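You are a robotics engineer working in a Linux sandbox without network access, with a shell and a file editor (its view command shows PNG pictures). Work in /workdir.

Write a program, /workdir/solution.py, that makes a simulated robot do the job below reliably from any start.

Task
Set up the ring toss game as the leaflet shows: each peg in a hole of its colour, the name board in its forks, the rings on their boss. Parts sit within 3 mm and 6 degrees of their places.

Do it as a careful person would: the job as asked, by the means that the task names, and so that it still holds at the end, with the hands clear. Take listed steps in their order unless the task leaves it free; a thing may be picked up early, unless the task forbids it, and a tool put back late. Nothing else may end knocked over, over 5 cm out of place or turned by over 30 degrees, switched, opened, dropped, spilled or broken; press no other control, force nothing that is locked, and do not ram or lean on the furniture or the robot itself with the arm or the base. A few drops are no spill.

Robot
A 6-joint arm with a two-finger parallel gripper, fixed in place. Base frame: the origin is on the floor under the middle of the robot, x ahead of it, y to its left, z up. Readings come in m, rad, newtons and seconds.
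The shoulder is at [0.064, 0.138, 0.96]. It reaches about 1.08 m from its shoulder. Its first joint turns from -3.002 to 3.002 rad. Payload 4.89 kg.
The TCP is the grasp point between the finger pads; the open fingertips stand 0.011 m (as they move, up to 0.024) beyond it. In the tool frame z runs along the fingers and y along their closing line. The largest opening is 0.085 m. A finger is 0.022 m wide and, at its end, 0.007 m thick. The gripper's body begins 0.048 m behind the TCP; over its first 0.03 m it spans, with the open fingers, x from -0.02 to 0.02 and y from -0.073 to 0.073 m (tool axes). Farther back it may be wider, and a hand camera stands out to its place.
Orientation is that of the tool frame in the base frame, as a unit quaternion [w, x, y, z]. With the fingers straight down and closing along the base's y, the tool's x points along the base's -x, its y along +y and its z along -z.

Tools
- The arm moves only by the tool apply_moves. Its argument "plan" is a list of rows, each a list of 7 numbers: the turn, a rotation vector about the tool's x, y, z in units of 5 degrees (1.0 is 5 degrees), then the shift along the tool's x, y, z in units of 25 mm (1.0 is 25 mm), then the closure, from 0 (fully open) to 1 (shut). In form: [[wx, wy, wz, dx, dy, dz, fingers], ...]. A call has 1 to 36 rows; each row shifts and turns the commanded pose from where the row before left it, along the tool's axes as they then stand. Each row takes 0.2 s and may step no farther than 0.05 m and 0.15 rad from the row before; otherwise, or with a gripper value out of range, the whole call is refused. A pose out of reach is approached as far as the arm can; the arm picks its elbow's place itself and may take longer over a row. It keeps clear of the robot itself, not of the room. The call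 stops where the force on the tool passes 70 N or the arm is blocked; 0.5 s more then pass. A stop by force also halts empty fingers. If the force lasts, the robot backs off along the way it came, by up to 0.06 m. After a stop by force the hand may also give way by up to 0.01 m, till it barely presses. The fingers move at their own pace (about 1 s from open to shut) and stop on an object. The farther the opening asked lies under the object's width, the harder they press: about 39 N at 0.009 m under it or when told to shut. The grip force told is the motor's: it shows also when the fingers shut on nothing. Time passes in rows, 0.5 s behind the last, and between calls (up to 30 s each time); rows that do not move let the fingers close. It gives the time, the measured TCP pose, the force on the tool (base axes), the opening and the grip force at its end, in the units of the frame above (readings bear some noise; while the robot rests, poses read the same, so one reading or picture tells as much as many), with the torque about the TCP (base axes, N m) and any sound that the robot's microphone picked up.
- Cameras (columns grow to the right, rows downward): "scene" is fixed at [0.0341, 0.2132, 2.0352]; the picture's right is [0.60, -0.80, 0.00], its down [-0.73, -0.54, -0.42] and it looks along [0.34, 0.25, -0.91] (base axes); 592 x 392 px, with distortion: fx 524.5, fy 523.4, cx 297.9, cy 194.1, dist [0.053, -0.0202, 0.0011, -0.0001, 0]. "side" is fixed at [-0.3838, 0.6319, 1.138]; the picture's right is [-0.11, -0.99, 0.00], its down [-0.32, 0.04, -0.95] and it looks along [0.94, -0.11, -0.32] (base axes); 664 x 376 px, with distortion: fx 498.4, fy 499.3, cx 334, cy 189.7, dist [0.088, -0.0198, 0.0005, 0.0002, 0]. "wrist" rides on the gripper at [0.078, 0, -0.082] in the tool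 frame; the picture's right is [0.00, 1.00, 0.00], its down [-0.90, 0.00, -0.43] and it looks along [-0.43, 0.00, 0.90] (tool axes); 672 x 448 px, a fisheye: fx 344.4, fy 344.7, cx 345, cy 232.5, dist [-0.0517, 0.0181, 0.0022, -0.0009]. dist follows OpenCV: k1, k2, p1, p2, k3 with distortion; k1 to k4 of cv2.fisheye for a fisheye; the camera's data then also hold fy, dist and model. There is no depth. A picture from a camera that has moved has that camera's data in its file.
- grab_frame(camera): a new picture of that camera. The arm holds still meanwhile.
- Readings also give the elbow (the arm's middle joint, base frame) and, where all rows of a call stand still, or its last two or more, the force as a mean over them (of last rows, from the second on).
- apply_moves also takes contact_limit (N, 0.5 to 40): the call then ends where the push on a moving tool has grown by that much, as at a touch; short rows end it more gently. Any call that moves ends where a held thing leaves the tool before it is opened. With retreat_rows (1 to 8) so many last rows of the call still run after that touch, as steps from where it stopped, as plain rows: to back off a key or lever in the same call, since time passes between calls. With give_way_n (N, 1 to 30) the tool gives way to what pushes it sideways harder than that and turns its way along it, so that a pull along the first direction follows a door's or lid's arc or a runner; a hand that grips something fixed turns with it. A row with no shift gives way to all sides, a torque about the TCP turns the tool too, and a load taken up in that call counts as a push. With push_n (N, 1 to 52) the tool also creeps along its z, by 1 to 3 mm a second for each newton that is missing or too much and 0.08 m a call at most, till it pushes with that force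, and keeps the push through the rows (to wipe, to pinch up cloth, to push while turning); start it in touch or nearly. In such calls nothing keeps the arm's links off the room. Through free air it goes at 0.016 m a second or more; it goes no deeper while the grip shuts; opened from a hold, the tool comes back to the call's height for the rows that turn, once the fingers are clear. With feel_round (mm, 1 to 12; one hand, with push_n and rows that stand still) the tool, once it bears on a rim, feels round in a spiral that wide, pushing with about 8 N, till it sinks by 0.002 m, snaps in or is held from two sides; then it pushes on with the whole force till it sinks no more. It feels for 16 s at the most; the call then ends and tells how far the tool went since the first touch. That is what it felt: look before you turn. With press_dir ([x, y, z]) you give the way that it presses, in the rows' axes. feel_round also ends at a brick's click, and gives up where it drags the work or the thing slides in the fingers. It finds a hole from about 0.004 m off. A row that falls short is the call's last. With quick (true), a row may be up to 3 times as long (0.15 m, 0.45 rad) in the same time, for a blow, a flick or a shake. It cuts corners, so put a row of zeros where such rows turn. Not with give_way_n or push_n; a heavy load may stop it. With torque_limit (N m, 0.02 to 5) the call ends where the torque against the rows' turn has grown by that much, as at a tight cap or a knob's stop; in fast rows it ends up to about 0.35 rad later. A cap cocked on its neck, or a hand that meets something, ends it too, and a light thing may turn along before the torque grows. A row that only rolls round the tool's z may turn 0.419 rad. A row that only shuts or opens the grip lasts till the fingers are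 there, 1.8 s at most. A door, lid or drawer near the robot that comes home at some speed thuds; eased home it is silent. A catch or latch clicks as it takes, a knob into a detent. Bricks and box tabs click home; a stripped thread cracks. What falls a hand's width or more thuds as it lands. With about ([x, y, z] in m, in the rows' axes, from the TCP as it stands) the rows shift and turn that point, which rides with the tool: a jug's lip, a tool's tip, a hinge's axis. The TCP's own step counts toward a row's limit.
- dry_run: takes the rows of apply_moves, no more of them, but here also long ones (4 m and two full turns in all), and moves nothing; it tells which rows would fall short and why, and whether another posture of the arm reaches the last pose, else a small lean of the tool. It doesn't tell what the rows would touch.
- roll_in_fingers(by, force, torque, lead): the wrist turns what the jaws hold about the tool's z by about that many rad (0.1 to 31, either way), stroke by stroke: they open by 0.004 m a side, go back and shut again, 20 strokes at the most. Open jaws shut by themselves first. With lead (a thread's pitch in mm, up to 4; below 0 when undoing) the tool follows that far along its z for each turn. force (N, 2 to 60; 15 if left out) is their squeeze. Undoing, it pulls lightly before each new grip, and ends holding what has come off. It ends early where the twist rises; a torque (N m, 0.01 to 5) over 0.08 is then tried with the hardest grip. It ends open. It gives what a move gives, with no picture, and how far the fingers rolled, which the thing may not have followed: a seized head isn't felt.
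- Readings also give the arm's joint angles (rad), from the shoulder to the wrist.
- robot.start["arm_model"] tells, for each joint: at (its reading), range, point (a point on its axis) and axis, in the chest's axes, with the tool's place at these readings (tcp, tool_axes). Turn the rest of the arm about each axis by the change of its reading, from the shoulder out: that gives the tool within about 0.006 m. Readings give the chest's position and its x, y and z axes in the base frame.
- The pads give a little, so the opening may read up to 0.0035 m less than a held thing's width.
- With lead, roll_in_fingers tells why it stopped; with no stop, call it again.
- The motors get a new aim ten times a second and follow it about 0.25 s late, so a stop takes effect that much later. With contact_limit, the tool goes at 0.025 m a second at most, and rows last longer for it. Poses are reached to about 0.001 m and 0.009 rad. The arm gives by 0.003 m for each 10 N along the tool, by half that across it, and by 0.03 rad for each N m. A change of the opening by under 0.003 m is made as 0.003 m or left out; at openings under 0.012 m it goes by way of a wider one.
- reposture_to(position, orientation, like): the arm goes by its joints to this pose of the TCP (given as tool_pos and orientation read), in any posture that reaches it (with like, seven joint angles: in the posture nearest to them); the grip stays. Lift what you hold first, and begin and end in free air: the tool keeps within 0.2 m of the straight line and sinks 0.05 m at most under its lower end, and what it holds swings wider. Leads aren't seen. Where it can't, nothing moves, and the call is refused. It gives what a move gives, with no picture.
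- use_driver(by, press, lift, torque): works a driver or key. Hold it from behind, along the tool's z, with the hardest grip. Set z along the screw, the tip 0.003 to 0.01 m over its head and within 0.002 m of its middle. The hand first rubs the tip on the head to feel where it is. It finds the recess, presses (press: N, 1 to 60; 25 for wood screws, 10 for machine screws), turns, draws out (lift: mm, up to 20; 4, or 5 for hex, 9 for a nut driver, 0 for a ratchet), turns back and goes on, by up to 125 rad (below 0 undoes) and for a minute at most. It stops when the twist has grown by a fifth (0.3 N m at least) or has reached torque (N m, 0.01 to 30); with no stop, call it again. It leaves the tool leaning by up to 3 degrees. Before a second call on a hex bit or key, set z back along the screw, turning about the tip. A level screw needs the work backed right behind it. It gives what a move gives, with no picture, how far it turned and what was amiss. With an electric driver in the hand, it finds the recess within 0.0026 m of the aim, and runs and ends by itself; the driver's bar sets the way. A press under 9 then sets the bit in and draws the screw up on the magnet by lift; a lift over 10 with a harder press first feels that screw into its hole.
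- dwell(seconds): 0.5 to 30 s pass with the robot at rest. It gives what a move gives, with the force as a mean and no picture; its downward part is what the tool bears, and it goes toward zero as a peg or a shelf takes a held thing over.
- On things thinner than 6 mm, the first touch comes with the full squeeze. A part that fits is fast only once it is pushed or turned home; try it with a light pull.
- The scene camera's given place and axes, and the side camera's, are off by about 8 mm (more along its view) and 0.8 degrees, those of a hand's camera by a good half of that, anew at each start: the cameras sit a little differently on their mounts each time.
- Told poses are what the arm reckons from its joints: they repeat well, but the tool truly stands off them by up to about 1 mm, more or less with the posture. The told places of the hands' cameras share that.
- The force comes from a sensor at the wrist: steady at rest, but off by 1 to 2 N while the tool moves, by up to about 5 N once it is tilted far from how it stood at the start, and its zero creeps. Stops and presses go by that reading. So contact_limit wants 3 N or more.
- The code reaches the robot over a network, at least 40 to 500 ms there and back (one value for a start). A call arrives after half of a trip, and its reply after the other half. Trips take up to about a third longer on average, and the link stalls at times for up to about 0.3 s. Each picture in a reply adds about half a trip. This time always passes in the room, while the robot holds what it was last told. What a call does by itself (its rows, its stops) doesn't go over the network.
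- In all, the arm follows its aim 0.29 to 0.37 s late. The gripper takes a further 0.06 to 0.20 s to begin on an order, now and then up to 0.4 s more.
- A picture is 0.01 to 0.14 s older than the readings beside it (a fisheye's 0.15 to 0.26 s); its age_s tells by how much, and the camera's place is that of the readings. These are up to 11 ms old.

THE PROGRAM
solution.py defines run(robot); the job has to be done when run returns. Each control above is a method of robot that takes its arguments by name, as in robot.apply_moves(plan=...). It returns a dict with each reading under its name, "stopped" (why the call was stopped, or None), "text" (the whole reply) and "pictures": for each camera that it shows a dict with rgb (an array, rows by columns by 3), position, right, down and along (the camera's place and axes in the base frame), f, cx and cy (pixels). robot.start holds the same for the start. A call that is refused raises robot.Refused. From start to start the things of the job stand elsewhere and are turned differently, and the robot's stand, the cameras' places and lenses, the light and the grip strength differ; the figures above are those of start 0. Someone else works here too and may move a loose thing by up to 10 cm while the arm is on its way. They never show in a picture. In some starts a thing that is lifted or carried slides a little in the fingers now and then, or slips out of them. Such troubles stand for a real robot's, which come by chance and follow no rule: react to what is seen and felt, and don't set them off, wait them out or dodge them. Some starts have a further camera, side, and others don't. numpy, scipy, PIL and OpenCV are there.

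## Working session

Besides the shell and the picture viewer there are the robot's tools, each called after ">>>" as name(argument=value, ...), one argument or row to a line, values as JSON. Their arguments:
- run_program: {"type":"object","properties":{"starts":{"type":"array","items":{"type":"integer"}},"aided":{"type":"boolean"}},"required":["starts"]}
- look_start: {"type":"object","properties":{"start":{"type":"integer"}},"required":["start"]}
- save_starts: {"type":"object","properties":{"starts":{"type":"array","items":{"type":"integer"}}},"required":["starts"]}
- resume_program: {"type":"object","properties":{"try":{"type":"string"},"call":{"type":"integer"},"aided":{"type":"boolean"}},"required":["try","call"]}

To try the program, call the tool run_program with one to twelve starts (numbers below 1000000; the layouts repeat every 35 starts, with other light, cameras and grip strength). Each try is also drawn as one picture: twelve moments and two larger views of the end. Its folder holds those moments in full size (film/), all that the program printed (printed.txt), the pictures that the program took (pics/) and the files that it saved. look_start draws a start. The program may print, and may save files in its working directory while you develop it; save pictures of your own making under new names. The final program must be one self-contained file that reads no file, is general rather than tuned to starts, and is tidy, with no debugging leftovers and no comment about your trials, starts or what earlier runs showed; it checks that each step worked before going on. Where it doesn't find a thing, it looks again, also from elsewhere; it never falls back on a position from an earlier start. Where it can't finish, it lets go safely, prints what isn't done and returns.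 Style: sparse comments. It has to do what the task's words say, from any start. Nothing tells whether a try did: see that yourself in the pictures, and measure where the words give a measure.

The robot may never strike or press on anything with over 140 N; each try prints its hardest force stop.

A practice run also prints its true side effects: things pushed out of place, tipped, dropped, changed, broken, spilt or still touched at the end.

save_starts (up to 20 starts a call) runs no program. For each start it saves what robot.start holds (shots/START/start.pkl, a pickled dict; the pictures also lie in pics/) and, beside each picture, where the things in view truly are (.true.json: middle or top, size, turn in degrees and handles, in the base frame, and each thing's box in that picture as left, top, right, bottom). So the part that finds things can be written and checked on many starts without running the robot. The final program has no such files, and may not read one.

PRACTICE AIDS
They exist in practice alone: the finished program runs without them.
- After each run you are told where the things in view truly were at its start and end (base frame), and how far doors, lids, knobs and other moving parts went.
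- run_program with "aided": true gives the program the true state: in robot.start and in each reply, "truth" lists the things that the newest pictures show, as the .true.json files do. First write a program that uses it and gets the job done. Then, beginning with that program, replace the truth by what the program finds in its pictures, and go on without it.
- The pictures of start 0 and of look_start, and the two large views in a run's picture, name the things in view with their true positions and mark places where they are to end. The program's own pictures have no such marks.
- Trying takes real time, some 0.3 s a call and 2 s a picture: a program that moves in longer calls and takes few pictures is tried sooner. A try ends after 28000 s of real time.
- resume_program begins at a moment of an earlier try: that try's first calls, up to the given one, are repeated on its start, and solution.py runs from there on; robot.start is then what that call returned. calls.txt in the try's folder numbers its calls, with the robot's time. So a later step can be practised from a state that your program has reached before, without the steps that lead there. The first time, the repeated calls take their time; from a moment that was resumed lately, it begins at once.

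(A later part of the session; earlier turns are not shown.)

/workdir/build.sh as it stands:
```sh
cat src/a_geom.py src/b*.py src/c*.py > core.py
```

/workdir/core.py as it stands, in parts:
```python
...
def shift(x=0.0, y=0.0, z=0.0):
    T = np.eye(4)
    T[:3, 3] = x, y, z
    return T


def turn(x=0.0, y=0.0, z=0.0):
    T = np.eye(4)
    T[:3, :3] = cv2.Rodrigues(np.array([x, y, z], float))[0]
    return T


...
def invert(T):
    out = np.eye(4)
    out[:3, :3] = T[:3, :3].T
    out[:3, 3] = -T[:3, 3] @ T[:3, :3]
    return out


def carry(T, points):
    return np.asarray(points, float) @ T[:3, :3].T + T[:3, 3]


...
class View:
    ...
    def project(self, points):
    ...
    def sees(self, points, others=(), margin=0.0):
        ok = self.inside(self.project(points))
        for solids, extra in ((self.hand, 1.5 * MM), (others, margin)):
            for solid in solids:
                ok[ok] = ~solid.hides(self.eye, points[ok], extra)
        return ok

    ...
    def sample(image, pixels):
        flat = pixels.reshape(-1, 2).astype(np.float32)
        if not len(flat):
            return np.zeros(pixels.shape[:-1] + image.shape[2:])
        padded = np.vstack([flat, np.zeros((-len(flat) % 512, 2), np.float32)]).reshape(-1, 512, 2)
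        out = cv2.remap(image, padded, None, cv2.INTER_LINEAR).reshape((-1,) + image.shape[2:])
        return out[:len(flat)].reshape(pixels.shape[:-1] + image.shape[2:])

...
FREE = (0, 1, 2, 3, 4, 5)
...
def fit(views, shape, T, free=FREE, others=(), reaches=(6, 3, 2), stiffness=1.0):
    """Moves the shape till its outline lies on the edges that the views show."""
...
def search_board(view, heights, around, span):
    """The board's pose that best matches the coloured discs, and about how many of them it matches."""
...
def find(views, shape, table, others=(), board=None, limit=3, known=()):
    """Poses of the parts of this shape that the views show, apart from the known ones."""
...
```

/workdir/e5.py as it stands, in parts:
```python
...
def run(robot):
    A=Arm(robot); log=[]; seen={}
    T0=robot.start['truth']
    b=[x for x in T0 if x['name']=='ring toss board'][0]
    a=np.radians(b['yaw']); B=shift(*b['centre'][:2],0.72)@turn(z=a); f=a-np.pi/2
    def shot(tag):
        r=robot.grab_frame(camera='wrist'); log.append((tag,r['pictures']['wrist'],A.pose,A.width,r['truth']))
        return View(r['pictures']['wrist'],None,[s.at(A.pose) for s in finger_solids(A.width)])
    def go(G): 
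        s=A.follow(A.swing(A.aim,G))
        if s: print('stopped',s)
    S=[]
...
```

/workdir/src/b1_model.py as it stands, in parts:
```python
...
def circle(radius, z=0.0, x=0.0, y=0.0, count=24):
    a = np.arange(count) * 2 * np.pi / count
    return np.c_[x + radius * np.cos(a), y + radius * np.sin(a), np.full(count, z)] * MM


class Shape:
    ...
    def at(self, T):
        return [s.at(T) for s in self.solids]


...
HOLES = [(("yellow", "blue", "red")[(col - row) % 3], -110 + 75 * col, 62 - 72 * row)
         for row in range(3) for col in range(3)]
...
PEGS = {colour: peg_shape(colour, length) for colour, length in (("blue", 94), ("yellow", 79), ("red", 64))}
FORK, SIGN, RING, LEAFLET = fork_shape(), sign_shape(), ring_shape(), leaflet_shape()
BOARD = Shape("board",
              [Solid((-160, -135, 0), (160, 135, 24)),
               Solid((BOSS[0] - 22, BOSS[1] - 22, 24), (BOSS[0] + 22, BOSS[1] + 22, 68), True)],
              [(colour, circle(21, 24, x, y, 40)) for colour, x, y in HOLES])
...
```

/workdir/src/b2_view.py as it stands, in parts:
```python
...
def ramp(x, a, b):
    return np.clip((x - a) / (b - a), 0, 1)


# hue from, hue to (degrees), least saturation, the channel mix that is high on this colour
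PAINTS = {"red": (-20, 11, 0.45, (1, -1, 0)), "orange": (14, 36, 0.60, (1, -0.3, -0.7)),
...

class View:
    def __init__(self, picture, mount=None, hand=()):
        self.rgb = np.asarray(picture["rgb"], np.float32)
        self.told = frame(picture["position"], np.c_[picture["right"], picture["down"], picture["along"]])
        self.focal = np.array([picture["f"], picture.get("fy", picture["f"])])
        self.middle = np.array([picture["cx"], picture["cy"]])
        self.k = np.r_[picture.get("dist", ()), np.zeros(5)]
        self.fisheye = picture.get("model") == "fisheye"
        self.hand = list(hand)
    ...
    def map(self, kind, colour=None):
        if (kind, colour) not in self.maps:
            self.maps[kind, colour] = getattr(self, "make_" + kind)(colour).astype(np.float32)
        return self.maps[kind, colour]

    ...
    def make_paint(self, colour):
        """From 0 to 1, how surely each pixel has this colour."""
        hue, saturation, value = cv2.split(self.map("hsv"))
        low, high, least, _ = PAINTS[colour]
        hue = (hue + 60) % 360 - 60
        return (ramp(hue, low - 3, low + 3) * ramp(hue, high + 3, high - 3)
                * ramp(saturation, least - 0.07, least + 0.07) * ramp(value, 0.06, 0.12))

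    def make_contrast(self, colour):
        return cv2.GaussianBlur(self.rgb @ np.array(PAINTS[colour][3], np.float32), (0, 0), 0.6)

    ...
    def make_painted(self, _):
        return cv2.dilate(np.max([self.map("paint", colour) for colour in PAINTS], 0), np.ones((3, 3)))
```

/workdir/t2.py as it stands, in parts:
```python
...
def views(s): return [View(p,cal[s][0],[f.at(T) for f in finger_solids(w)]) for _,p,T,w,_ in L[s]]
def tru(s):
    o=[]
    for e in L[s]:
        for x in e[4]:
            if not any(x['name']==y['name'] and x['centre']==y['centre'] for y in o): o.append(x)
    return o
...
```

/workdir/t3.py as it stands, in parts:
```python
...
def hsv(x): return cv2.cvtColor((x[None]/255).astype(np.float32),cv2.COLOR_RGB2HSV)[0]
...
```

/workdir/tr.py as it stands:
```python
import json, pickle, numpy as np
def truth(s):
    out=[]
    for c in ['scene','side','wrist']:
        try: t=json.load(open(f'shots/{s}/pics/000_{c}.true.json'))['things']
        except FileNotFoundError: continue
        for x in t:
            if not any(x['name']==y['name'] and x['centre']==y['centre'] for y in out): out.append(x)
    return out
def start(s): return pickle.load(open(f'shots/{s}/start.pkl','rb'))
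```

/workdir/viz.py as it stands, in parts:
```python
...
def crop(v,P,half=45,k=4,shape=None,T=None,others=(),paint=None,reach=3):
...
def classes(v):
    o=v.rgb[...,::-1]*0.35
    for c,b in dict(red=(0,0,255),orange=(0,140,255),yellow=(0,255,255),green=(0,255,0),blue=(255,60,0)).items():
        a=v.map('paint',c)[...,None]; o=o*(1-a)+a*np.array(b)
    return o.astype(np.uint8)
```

View /workdir/v/a.png

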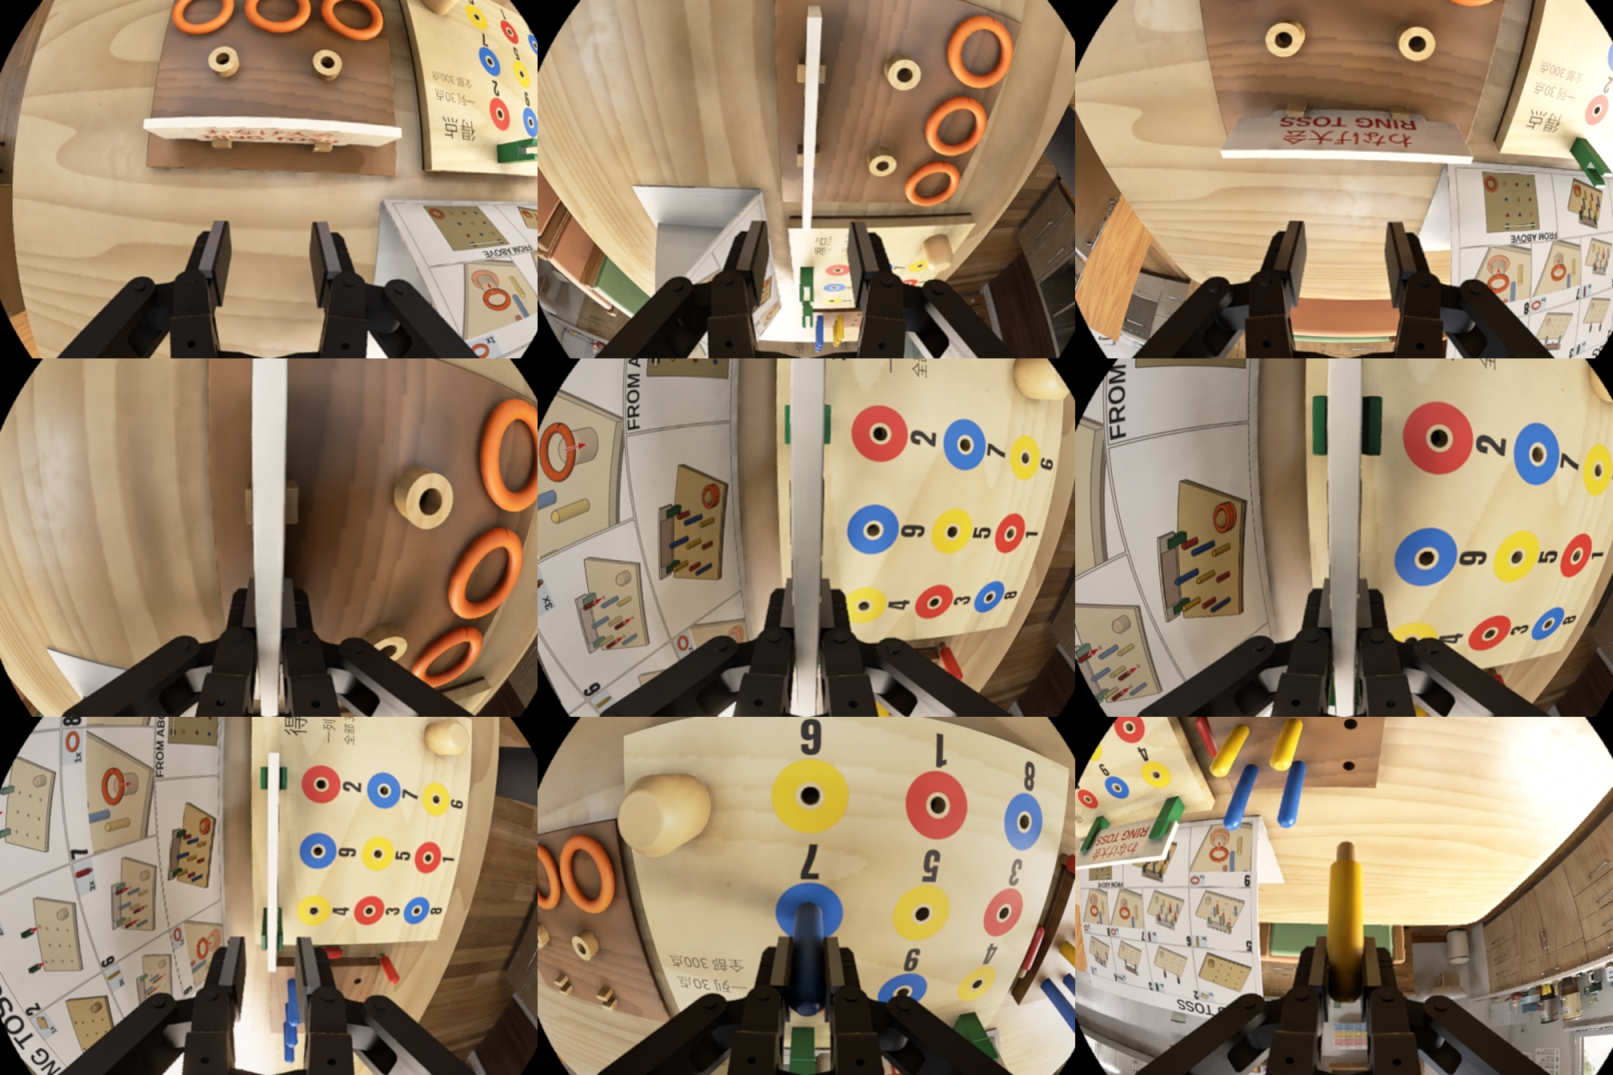

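```bash
cd /workdir; cat t3.py
```

```text
from t2 import *
SH={'blue':PEGS['blue'],'yell':PEGS['yellow'],'red ':PEGS['red'],'gree':FORK,'oran':RING,'name':SIGN}
def hsv(x): return cv2.cvtColor((x[None]/255).astype(np.float32),cv2.COLOR_RGB2HSV)[0]
for s in L:
    V=views(s); B=cal[s][1]; D={}
    g=carry(B,np.array([(x,y,24) for x in (-72,2,80) for y in (-46,26,100)])*MM)
    wood=np.array([np.median(v.sample(v.rgb,v.project(g)),0) for v in V[:6]]); w=np.median(wood,0)
    gain=np.array([215,200,150])/w; gain/=gain[1]
    for v in V[6:]:
        lab={}; allm=np.zeros(v.rgb.shape[:2],np.uint8)
        for x in tru(s):
            k=x['name'][:4]
            if k not in SH: continue
            m=np.zeros_like(allm)
            if x['tilt']: cv2.circle(allm,tuple(v.project(np.array(x['centre'])).astype(int).tolist()),50,1,-1); continue
            T=shift(*x['centre'][:2],x['foot_top_z'][0])@turn(z=np.radians(x['yaw']))
            if not v.sees(carry(T,SH[k].core)).all() or np.linalg.norm(v.eye-T[:3,3])>0.42: continue
            if k=='oran': cv2.polylines(m,[v.project(carry(T,circle(29.5,6))).astype(np.int32)],True,1,11)
            else:
                for _,p in SH[k].pieces: cv2.fillConvexPoly(m,cv2.convexHull(v.project(carry(T,p)).astype(np.int32)),1)
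            lab.setdefault(k,[]).append(m); allm|=m
        cnt=sum(cv2.dilate(m,np.ones((5,5))) for k in lab for m in lab[k])
        for k in lab:
            for m in lab[k]: D.setdefault(k,[]).append(v.rgb[(cv2.erode(m,np.ones((5,5)))>0)&(cnt==1)])
        free=cv2.dilate(allm,np.ones((9,9)))==0
        for k,xr,yr,z in (('tray',(0.22,0.42),(-0.03,0.11),0.008),('rack',(-0.33,-0.23),(0,0.08),0.022),('tabl',(-0.5,0.5),(-0.19,-0.15),0),('tab2',(0.26,0.5),(0.22,0.3),0),('leaf',(-0.2,0.2),(0.21,0.25),0.05)):
            P=carry(B,np.c_[np.random.uniform(*xr,2000),np.random.uniform(*yr,2000),np.full(2000,z)]); P=P[v.sees(P)&(np.linalg.norm(P-v.eye,axis=1)<0.42)]; uv=v.project(P).astype(int)
            D.setdefault(k,[]).append(v.rgb[uv[:,1],uv[:,0]][free[uv[:,1],uv[:,0]]])
    print(s,'wood',w,wood[:,1].min(),wood[:,1].max())
    o=[]
    for k in ['red ','oran','yell','gree','name','leaf','tray','rack','tabl','tab2']:
        if k not in D: continue
        h=hsv(np.vstack(D[k])*gain); h[:,0]=(h[:,0]+60)%360-60; p=np.percentile(h,[4,50,96],axis=0)
        o.append('%s H%d/%d/%d S%d/%d/%d V%d/%d/%d'%(k,*p[:,0],*p[:,1]*100,*p[:,2]*100))
    print('   ',' | '.join(o))
```

```bash
cd /workdir; cat > t6.py <<'E'
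exec(open('t3.py').read().replace("    print(s,'wood'","    ALL.append(D)\n    continue\n    print(s,'wood'").replace("for s in L:","ALL=[]\nfor s in L:"))
col={'red ':(0,0,255),'oran':(0,140,255),'yell':(0,220,220),'gree':(0,200,0),'name':(255,255,255),'leaf':(255,150,150),'tray':(60,70,130),'rack':(60,70,130),'tabl':(160,160,160),'tab2':(160,160,160),'blue':(255,0,0)}
im=np.zeros((1000,1500,3),np.uint8)
for D in ALL:
  for k in ['tabl','tab2','tray','rack','leaf','name','red ','oran','yell','gree']:
    if k not in D: continue
    x=np.vstack(D[k]); x=x[np.random.randint(len(x),size=900)]; h=hsv(x); H=(h[:,0]+60)%360-60
    u=np.clip(np.where(H<70,(H+20)*12,1080+(H-70)*3.5),0,1499).astype(int)
    for j,o in ((1,499),(2,999)):
        v=(o-h[:,j]*490).astype(int); im[v,u]=col[k]; im[v,np.minimum(u+1,1499)]=col[k]
for H in list(range(-10,71,10))+[100,130,160]:
    u=int((H+20)*12 if H<70 else 1080+(H-70)*3.5); im[:,u]=70; cv2.putText(im,str(H),(u,498),0,0.5,(255,255,255))
for t in np.arange(0.2,1.01,0.2):
    for o in (499,999): im[int(o-t*490)]=70; cv2.putText(im,'%.1f'%t,(0,int(o-t*490)+12),0,0.5,(255,255,255))
cv2.imwrite('v/a.png',im)
import tr
o=[]
for s in range(35):
    S=tr.start(s); b=[x for x in tr.truth(s) if x['name']=='ring toss board'][0]; B=shift(*b['centre'][:2],0.72)@turn(z=np.radians(b['yaw']))
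    v=View(S['pictures']['wrist']); sc,P=search_board(v,[0.72],B[:2,3],0.06)
    if sc<4: continue
    P=fit([v],BOARD,P,FREE,(),(6,3),0.01); r=[]
    for c in ('red','yellow','blue'):
        pts=np.vstack([circle(15,24,x,y) for k,x,y in HOLES if k==c]); W=carry(P,pts); W=W[v.sees(W)]
        h=hsv(np.median(v.sample(v.rgb,v.project(W)),0)[None])[0] if len(W) else np.zeros(3); r+=[(h[0]+60)%360-60,h[1]*100]
    o.append(r)
print(len(o)); print(np.percentile(o,[0,10,50,90,100],axis=0))
E
python3 t6.py
```

```text
0Traceback (most recent call last):
  File "/workdir/t6.py", line 27, in <module>
    print(len(o)); print(np.percentile(o,[0,10,50,90,100],axis=0))
                         ~~~~~~~~~~~~~^^^^^^^^^^^^^^^^^^^^^^^^^^^
    return _quantile_unchecked(
        a, q, axis, out, overwrite_input, method, keepdims, weights)
    return _ureduce(a,
                    func=_quantile_ureduce_func,
    ...<5 lines>...
                    overwrite_input=overwrite_input,
                    method=method)
    r = func(a, **kwargs)
    result = _quantile(arr,
                       quantiles=q,
    ...<2 lines>...
                       out=out,
                       weights=wgt)
    slices_having_nans = np.isnan(arr[-1, ...])
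                                  ~~~^^^^^^^^^
IndexError: index -1 is out of bounds for axis 0 with size 0
```

View /workdir/v/a.png

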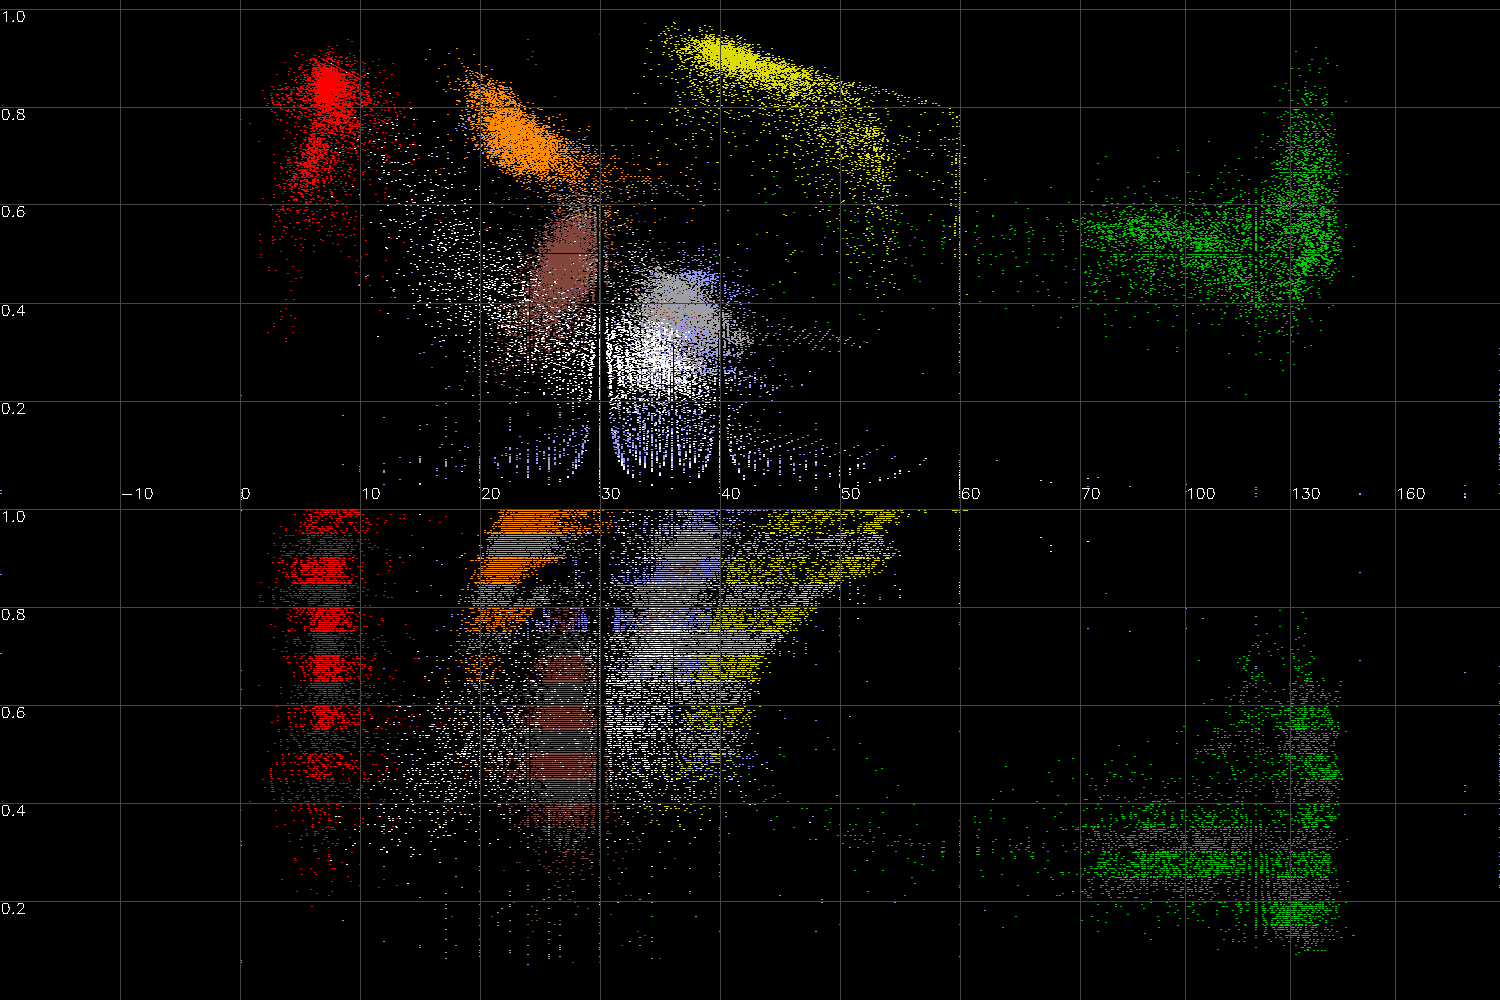

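```bash
cd /workdir; python3 - <<'E'
s=open('src/b2_view.py').read()
a=s.index("# hue from"); b=s.index("class View")
s=s[:a]+'''# hues (degrees), least saturation at either end of them, most saturation, least value, channel mix for edges
PAINTS = {"red": ((-20, 14), (0.42, 0.55), 2, 0.1, (1, -1, 0)),
          "orange": ((15, 36), (0.66, 0.56), 2, 0.5, (1, -0.3, -0.7)),
          "yellow": ((33, 64), (0.74, 0.38), 2, 0.25, (0.3, 0.7, -1)),
          "green": ((62, 180), (0.36, 0.28), 2, 0.07, (-1, 1, 0)),
          "blue": ((195, 255), (0.28, 0.28), 2, 0.08, (-1, 0, 1)),
          "white": ((-70, 310), (-1, -1), 0.21, 0.3, (-0.8, 0, 1)),
          "brown": ((12, 32), (0.25, 0.25), 0.72, 0.1, (0.5, -1, 0))}
VIVID = ("red", "orange", "yellow", "green", "blue")


'''+s[b:]
s=s.replace('''        low, high, least, _ = PAINTS[colour]
        hue = (hue + 60) % 360 - 60
        return (ramp(hue, low - 3, low + 3) * ramp(hue, high + 3, high - 3)
                * ramp(saturation, least - 0.07, least + 0.07) * ramp(value, 0.06, 0.12))
''','''        (low, high), least, most, darkest, _ = PAINTS[colour]
        hue = (hue + 60) % 360 - 60
        vividness = np.minimum(saturation - np.interp(hue, (low, high), least), most - saturation)
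        return (ramp(np.minimum(hue - low, high - hue), -2.5, 2.5) * ramp(vividness, -0.06, 0.06)
                * ramp(value, 0.75 * darkest, 1.25 * darkest))
''').replace("PAINTS[colour][3]","PAINTS[colour][4]").replace("for colour in PAINTS], 0)","for colour in VIVID], 0)")
open('src/b2_view.py','w').write(s)
E
sh build.sh; time python3 t2.py; python3 - <<'E'
from t2 import *; from viz import *
ims=[]
for s,i in ((1,7),(8,7),(34,7),(8,11),(27,11),(34,11)):
    v=views(s)[i]; ims.append(classes(v))
for s,i in ((1,7),(8,7),(34,7),(8,11),(27,11),(34,11)):
    v=views(s)[i]; o=v.rgb[...,::-1]*0.35
    for c,b in dict(white=(255,255,255),brown=(0,90,200)).items():
        a=v.map('paint',c)[...,None]; o=o*(1-a)+a*np.array(b)
    ims.append(o.astype(np.uint8))
cv2.imwrite('v/a.png',cv2.resize(np.vstack([np.hstack(ims[i:i+3]) for i in range(0,12,3)]),None,fx=0.7,fy=0.7,interpolation=cv2.INTER_AREA))
E
```

```text
start 1
  blu 3 2s  [ 0.7  0.1 -1.4] t0/0 q0.86 [-0.1 -0.4 -0.8] t0/0 q0.87 [ 0.3 -0.4 -1.6] t0/0 q0.82
  yel 3 1s  [ 0.2 -0.1 -0.4] t0/0 q0.85 [-0.2  0.4 -0.6] t0/0 q0.79 [ 0.5 -0.6 -0. ] t0/0 q0.83
  red 3 1s  [-0.4 -0.3 -0.9] t0/0 q0.86 [-0.1  0.5 -1.6] t0/0 q0.81 [0.8 0.1 0.3] t88/90 q0.67 (dq-0.01 dt0.27)
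  gre 2 1s  [ 0.7 -0.2  0.1] t0/0 q0.78 yaw-2(dq0.29 ds0.46) [ 0.1 -0.7 -1. ] t0/0 q0.70 yaw1(dq0.11 ds0.20)
  ora 3 3s  [ 0.2 -0.4  0.3] t0/0 q0.92 [-0.3  0.4  0.5] t0/0 q0.88 [0.1 0.2 0.5] t0/0 q0.82
start 21
  blu 3 2s  [ 0.7 -0.7 -0. ] t0/0 q0.88 [ 0.8 -0.2  0.3] t0/0 q0.88 [ 1.5 -0.3 -0.3] t0/0 q0.86
  yel 3 1s  [ 0.3 -0.4  0.5] t0/0 q0.86 [1.2 0.  0.8] t0/0 q0.86 [ 1.  -0.5  0.5] t0/0 q0.86
  red 3 1s  [-2.2  1.7  0.9] t17/54 q0.57 [ 17.6 -14.6   1. ] t71/54 q0.48 (dq-0.09 dt-0.51) [ 0.7 -0.6 -0.6] t0/0 q0.65
  gre 2 1s  [0.7 0.1 0.3] t0/0 q0.80 yaw-0(dq0.23 ds0.21) [ 0.7 -0.5  0.2] t0/0 q0.75 yaw2(dq0.15 ds0.28)
  ora 3 3s  [0.2 0.3 1. ] t0/0 q0.93 [ 0.8 -0.6  0.9] t0/0 q0.91 [ 0.4 -0.6  0.7] t0/0 q0.91
start 27
  blu 3 2s  [ 1.1  0.5 -1. ] t0/0 q0.85 [ 1.   0.3 -1.1] t0/0 q0.82 [ 1.1  0.7 -0.8] t0/0 q0.89
  yel 3 1s  [ 0.2  0.8 -0.2] t0/0 q0.88 [ 0.2  0.3 -0.2] t0/0 q0.86 [ 0.2  0.6 -0.4] t0/0 q0.88
  red 3 1s  [ 0.7  0.4 -1.1] t0/0 q0.84 [ 0.2  0.7 -0.3] t48/53 q0.87 (dq0.08 dt0.13) [ 9.9 -8.1 -8. ] t74/53 q0.75 (dq-0.00 dt-0.59)
  gre 1 3s  [ 1.   0.6 -1.2] t0/0 q0.70 yaw3(dq0.12 ds0.20)
  ora 3 4s  [0.8 0.2 0.2] t0/0 q0.96 [0.7 0.4 0.1] t0/0 q0.95 [ 0.5  0.6 -0.1] t0/0 q0.94
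start 31
  blu 3 2s  [-0.4  0.5 -0.6] t0/0 q0.90 [ 0.  -0.2 -0.5] t0/0 q0.89 [-0.4  0.  -0.4] t0/0 q0.89
  yel 3 1s  [0.1 0.  0. ] t0/0 q0.89 [-0.3  0.4 -0.3] t0/0 q0.90 [-0.7 -0.4  0.3] t0/0 q0.88
  red 3 1s  [-0.6  0.1  1.4] t42/48 q0.88 (dq0.06 dt0.33) [-0.7  0.4  0.6] t38/44 q0.88 (dq0.04 dt0.45) [-0.5  0.3  0.2] t0/0 q0.87
  gre 2 2s  [ 0.2  0.6 -0.3] t88/90 q0.72 (dq0.03 dt0.61) yaw0(dq0.17 ds-0.09) [-0.4  0.1  0. ] t0/0 q0.77 yaw2(dq0.28 ds0.38)
  ora 3 3s  [-0.4 -0.3  1.1] t0/0 q0.92 [-0.3  0.3  1.2] t0/0 q0.93 [-0.5  0.   0.9] t0/0 q0.92
start 34
  blu 3 2s  [ 1.1 -0.6 -1.7] t0/0 q0.87 [ 1.1 -0.4 -1.6] t0/0 q0.88 [ 1.   0.3 -1.9] t0/0 q0.86
  yel 3 1s  [ 0.3 -0.4 -1.3] t0/0 q0.88 [ 0.3 -0.7 -1.3] t0/0 q0.87 [ 0.2  0.  -1.4] t0/0 q0.86
  red 3 1s  [ 0.6 -0.  -1.3] t0/0 q0.85 [ 0.7 -0.5 -0.6] t0/0 q0.86 [-0.9 -1.3  0.1] t93/90 q0.57 (dq0.03 dt0.06)
  gre 2 2s  [ 0.7 -0.2 -2. ] t94/90 q0.77 (dq0.01 dt0.59) yaw46(dq-0.01 ds0.53) [ 0.6 -0.8 -0.7] t0/0 q0.80 yaw1(dq0.24 ds0.49)
  ora 3 3s  [-0.3 -0.7  0.2] t0/0 q0.94 [-0.4 -0.4  0.1] t0/0 q0.93 [ 0.5 -1.1  0.1] t0/0 q0.92
start 8
  blu 3 2s  [-0.2 -0.3 -2.6] t0/0 q0.83 [-0.2 -1.1 -2.1] t0/0 q0.81 [ 0.4  0.2 -3.4] t0/0 q0.77
  yel 3 1s  [-0.2  0.1 -1.5] t0/0 q0.82 [-0.7 -0.1 -0.9] t0/0 q0.86 [ 0.1 -0.5 -1.1] t0/0 q0.85
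  red 3 1s  [-0.7 -0.5 -2.3] t0/0 q0.75 [ 0.1 -0.2 -1.1] t0/0 q0.82 [ 0.3  0.4 -1. ] t97/90 q0.58 (dq0.03 dt0.15)
  gre 2 1s  [-0.1  0.4 -1.2] t0/0 q0.67 yaw-0(dq0.15 ds0.26) [-0.6 -0.2 -1.6] t0/0 q0.74 yaw1(dq0.15 ds0.34)
  ora 3 4s  [-1.   0.2 -0. ] t0/0 q0.92 [-1.5  0.3 -0.4] t0/0 q0.93 [-0.5  1.1  0.2] t0/0 q0.83
real	0m57.850s
user	1m30.388s
sys	0m2.172s
```

View /workdir/v/a.png

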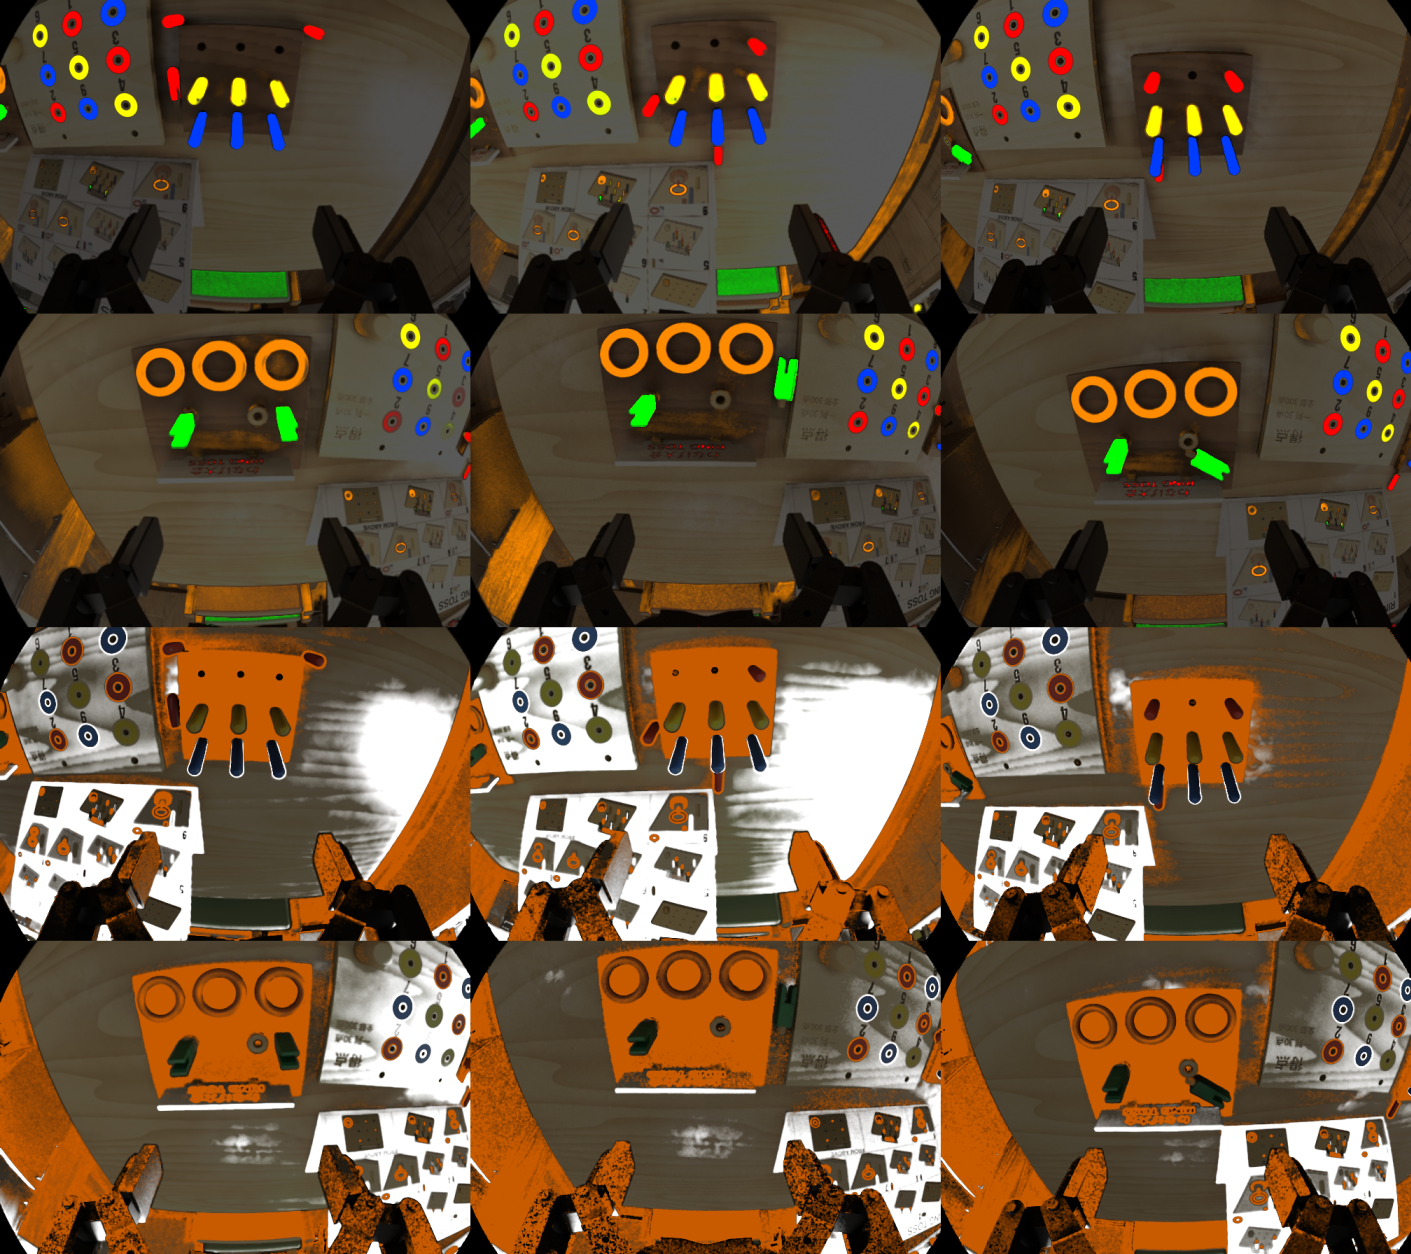

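```bash
cd /workdir; cat > t7.py <<'E'
from t2 import *; from viz import *
rows=[]
for s,name,sh,sl in ((21,'red',PEGS['red'],slice(6,10)),(27,'red',PEGS['red'],slice(6,10)),(27,'green',FORK,slice(10,14)),(34,'green',FORK,slice(10,14))):
    V=views(s)[sl]; B=cal[s][1]; oth=BOARD.at(B); F=find(V,sh,B[2,3],oth,B,3 if name=='red' else 2)
    for x in tru(s):
        if name in x['name'] and x['tilt']:
            T=min(F,key=lambda T:np.linalg.norm(carry(T,[0,0,0.03])-x['centre']))
            print(s,carry(invert(B),x['centre'])*1000,x['tilt'],x['yaw'],x['foot_top_z'],carry(invert(B),carry(T,[0,0,sh.length/2]))*1000,T[:3,2]@B[:3,:3])
            rows.append(np.hstack([crop(v,x['centre'],50,2,sh,T,oth) for v in V]))
while len(rows)%2: rows.append(rows[0]*0)
cv2.imwrite('v/a.png',np.vstack([np.hstack(rows[i:i+2]) for i in range(0,len(rows),2)]))
E
python3 t7.py
```

```text
21 [-161.8   -3.7   32.4] 54 111.0 [0.726, 0.78] [-164.5   -4.    33.2] [ 0.3 -0.   1. ]
21 [-214.   132.6    7.4] 90 -43.0 [0.716, 0.739] [-260.7  112.8   30.8] [0. 0. 1.]
27 [-174.6    6.4   21.7] 53 36.0 [0.715, 0.769] [-175.     7.1   21.4] [ 0.7 -0.   0.7]
27 [-345.8  -76.9    7.7] 90 -50.0 [0.718, 0.738] [-196.   -55.4   30.6] [0. 0. 1.]
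27 [173.5  14.5   9.7] 90 13.0 [0.72, 0.74] [365.8  39.9  44.5] [0. 0. 1.]
34 [242.2 144.9  18.1] 90 -79.0 [0.728, 0.748] [242.9 145.3  16.1] [-0.8  0.6 -0.1]
```

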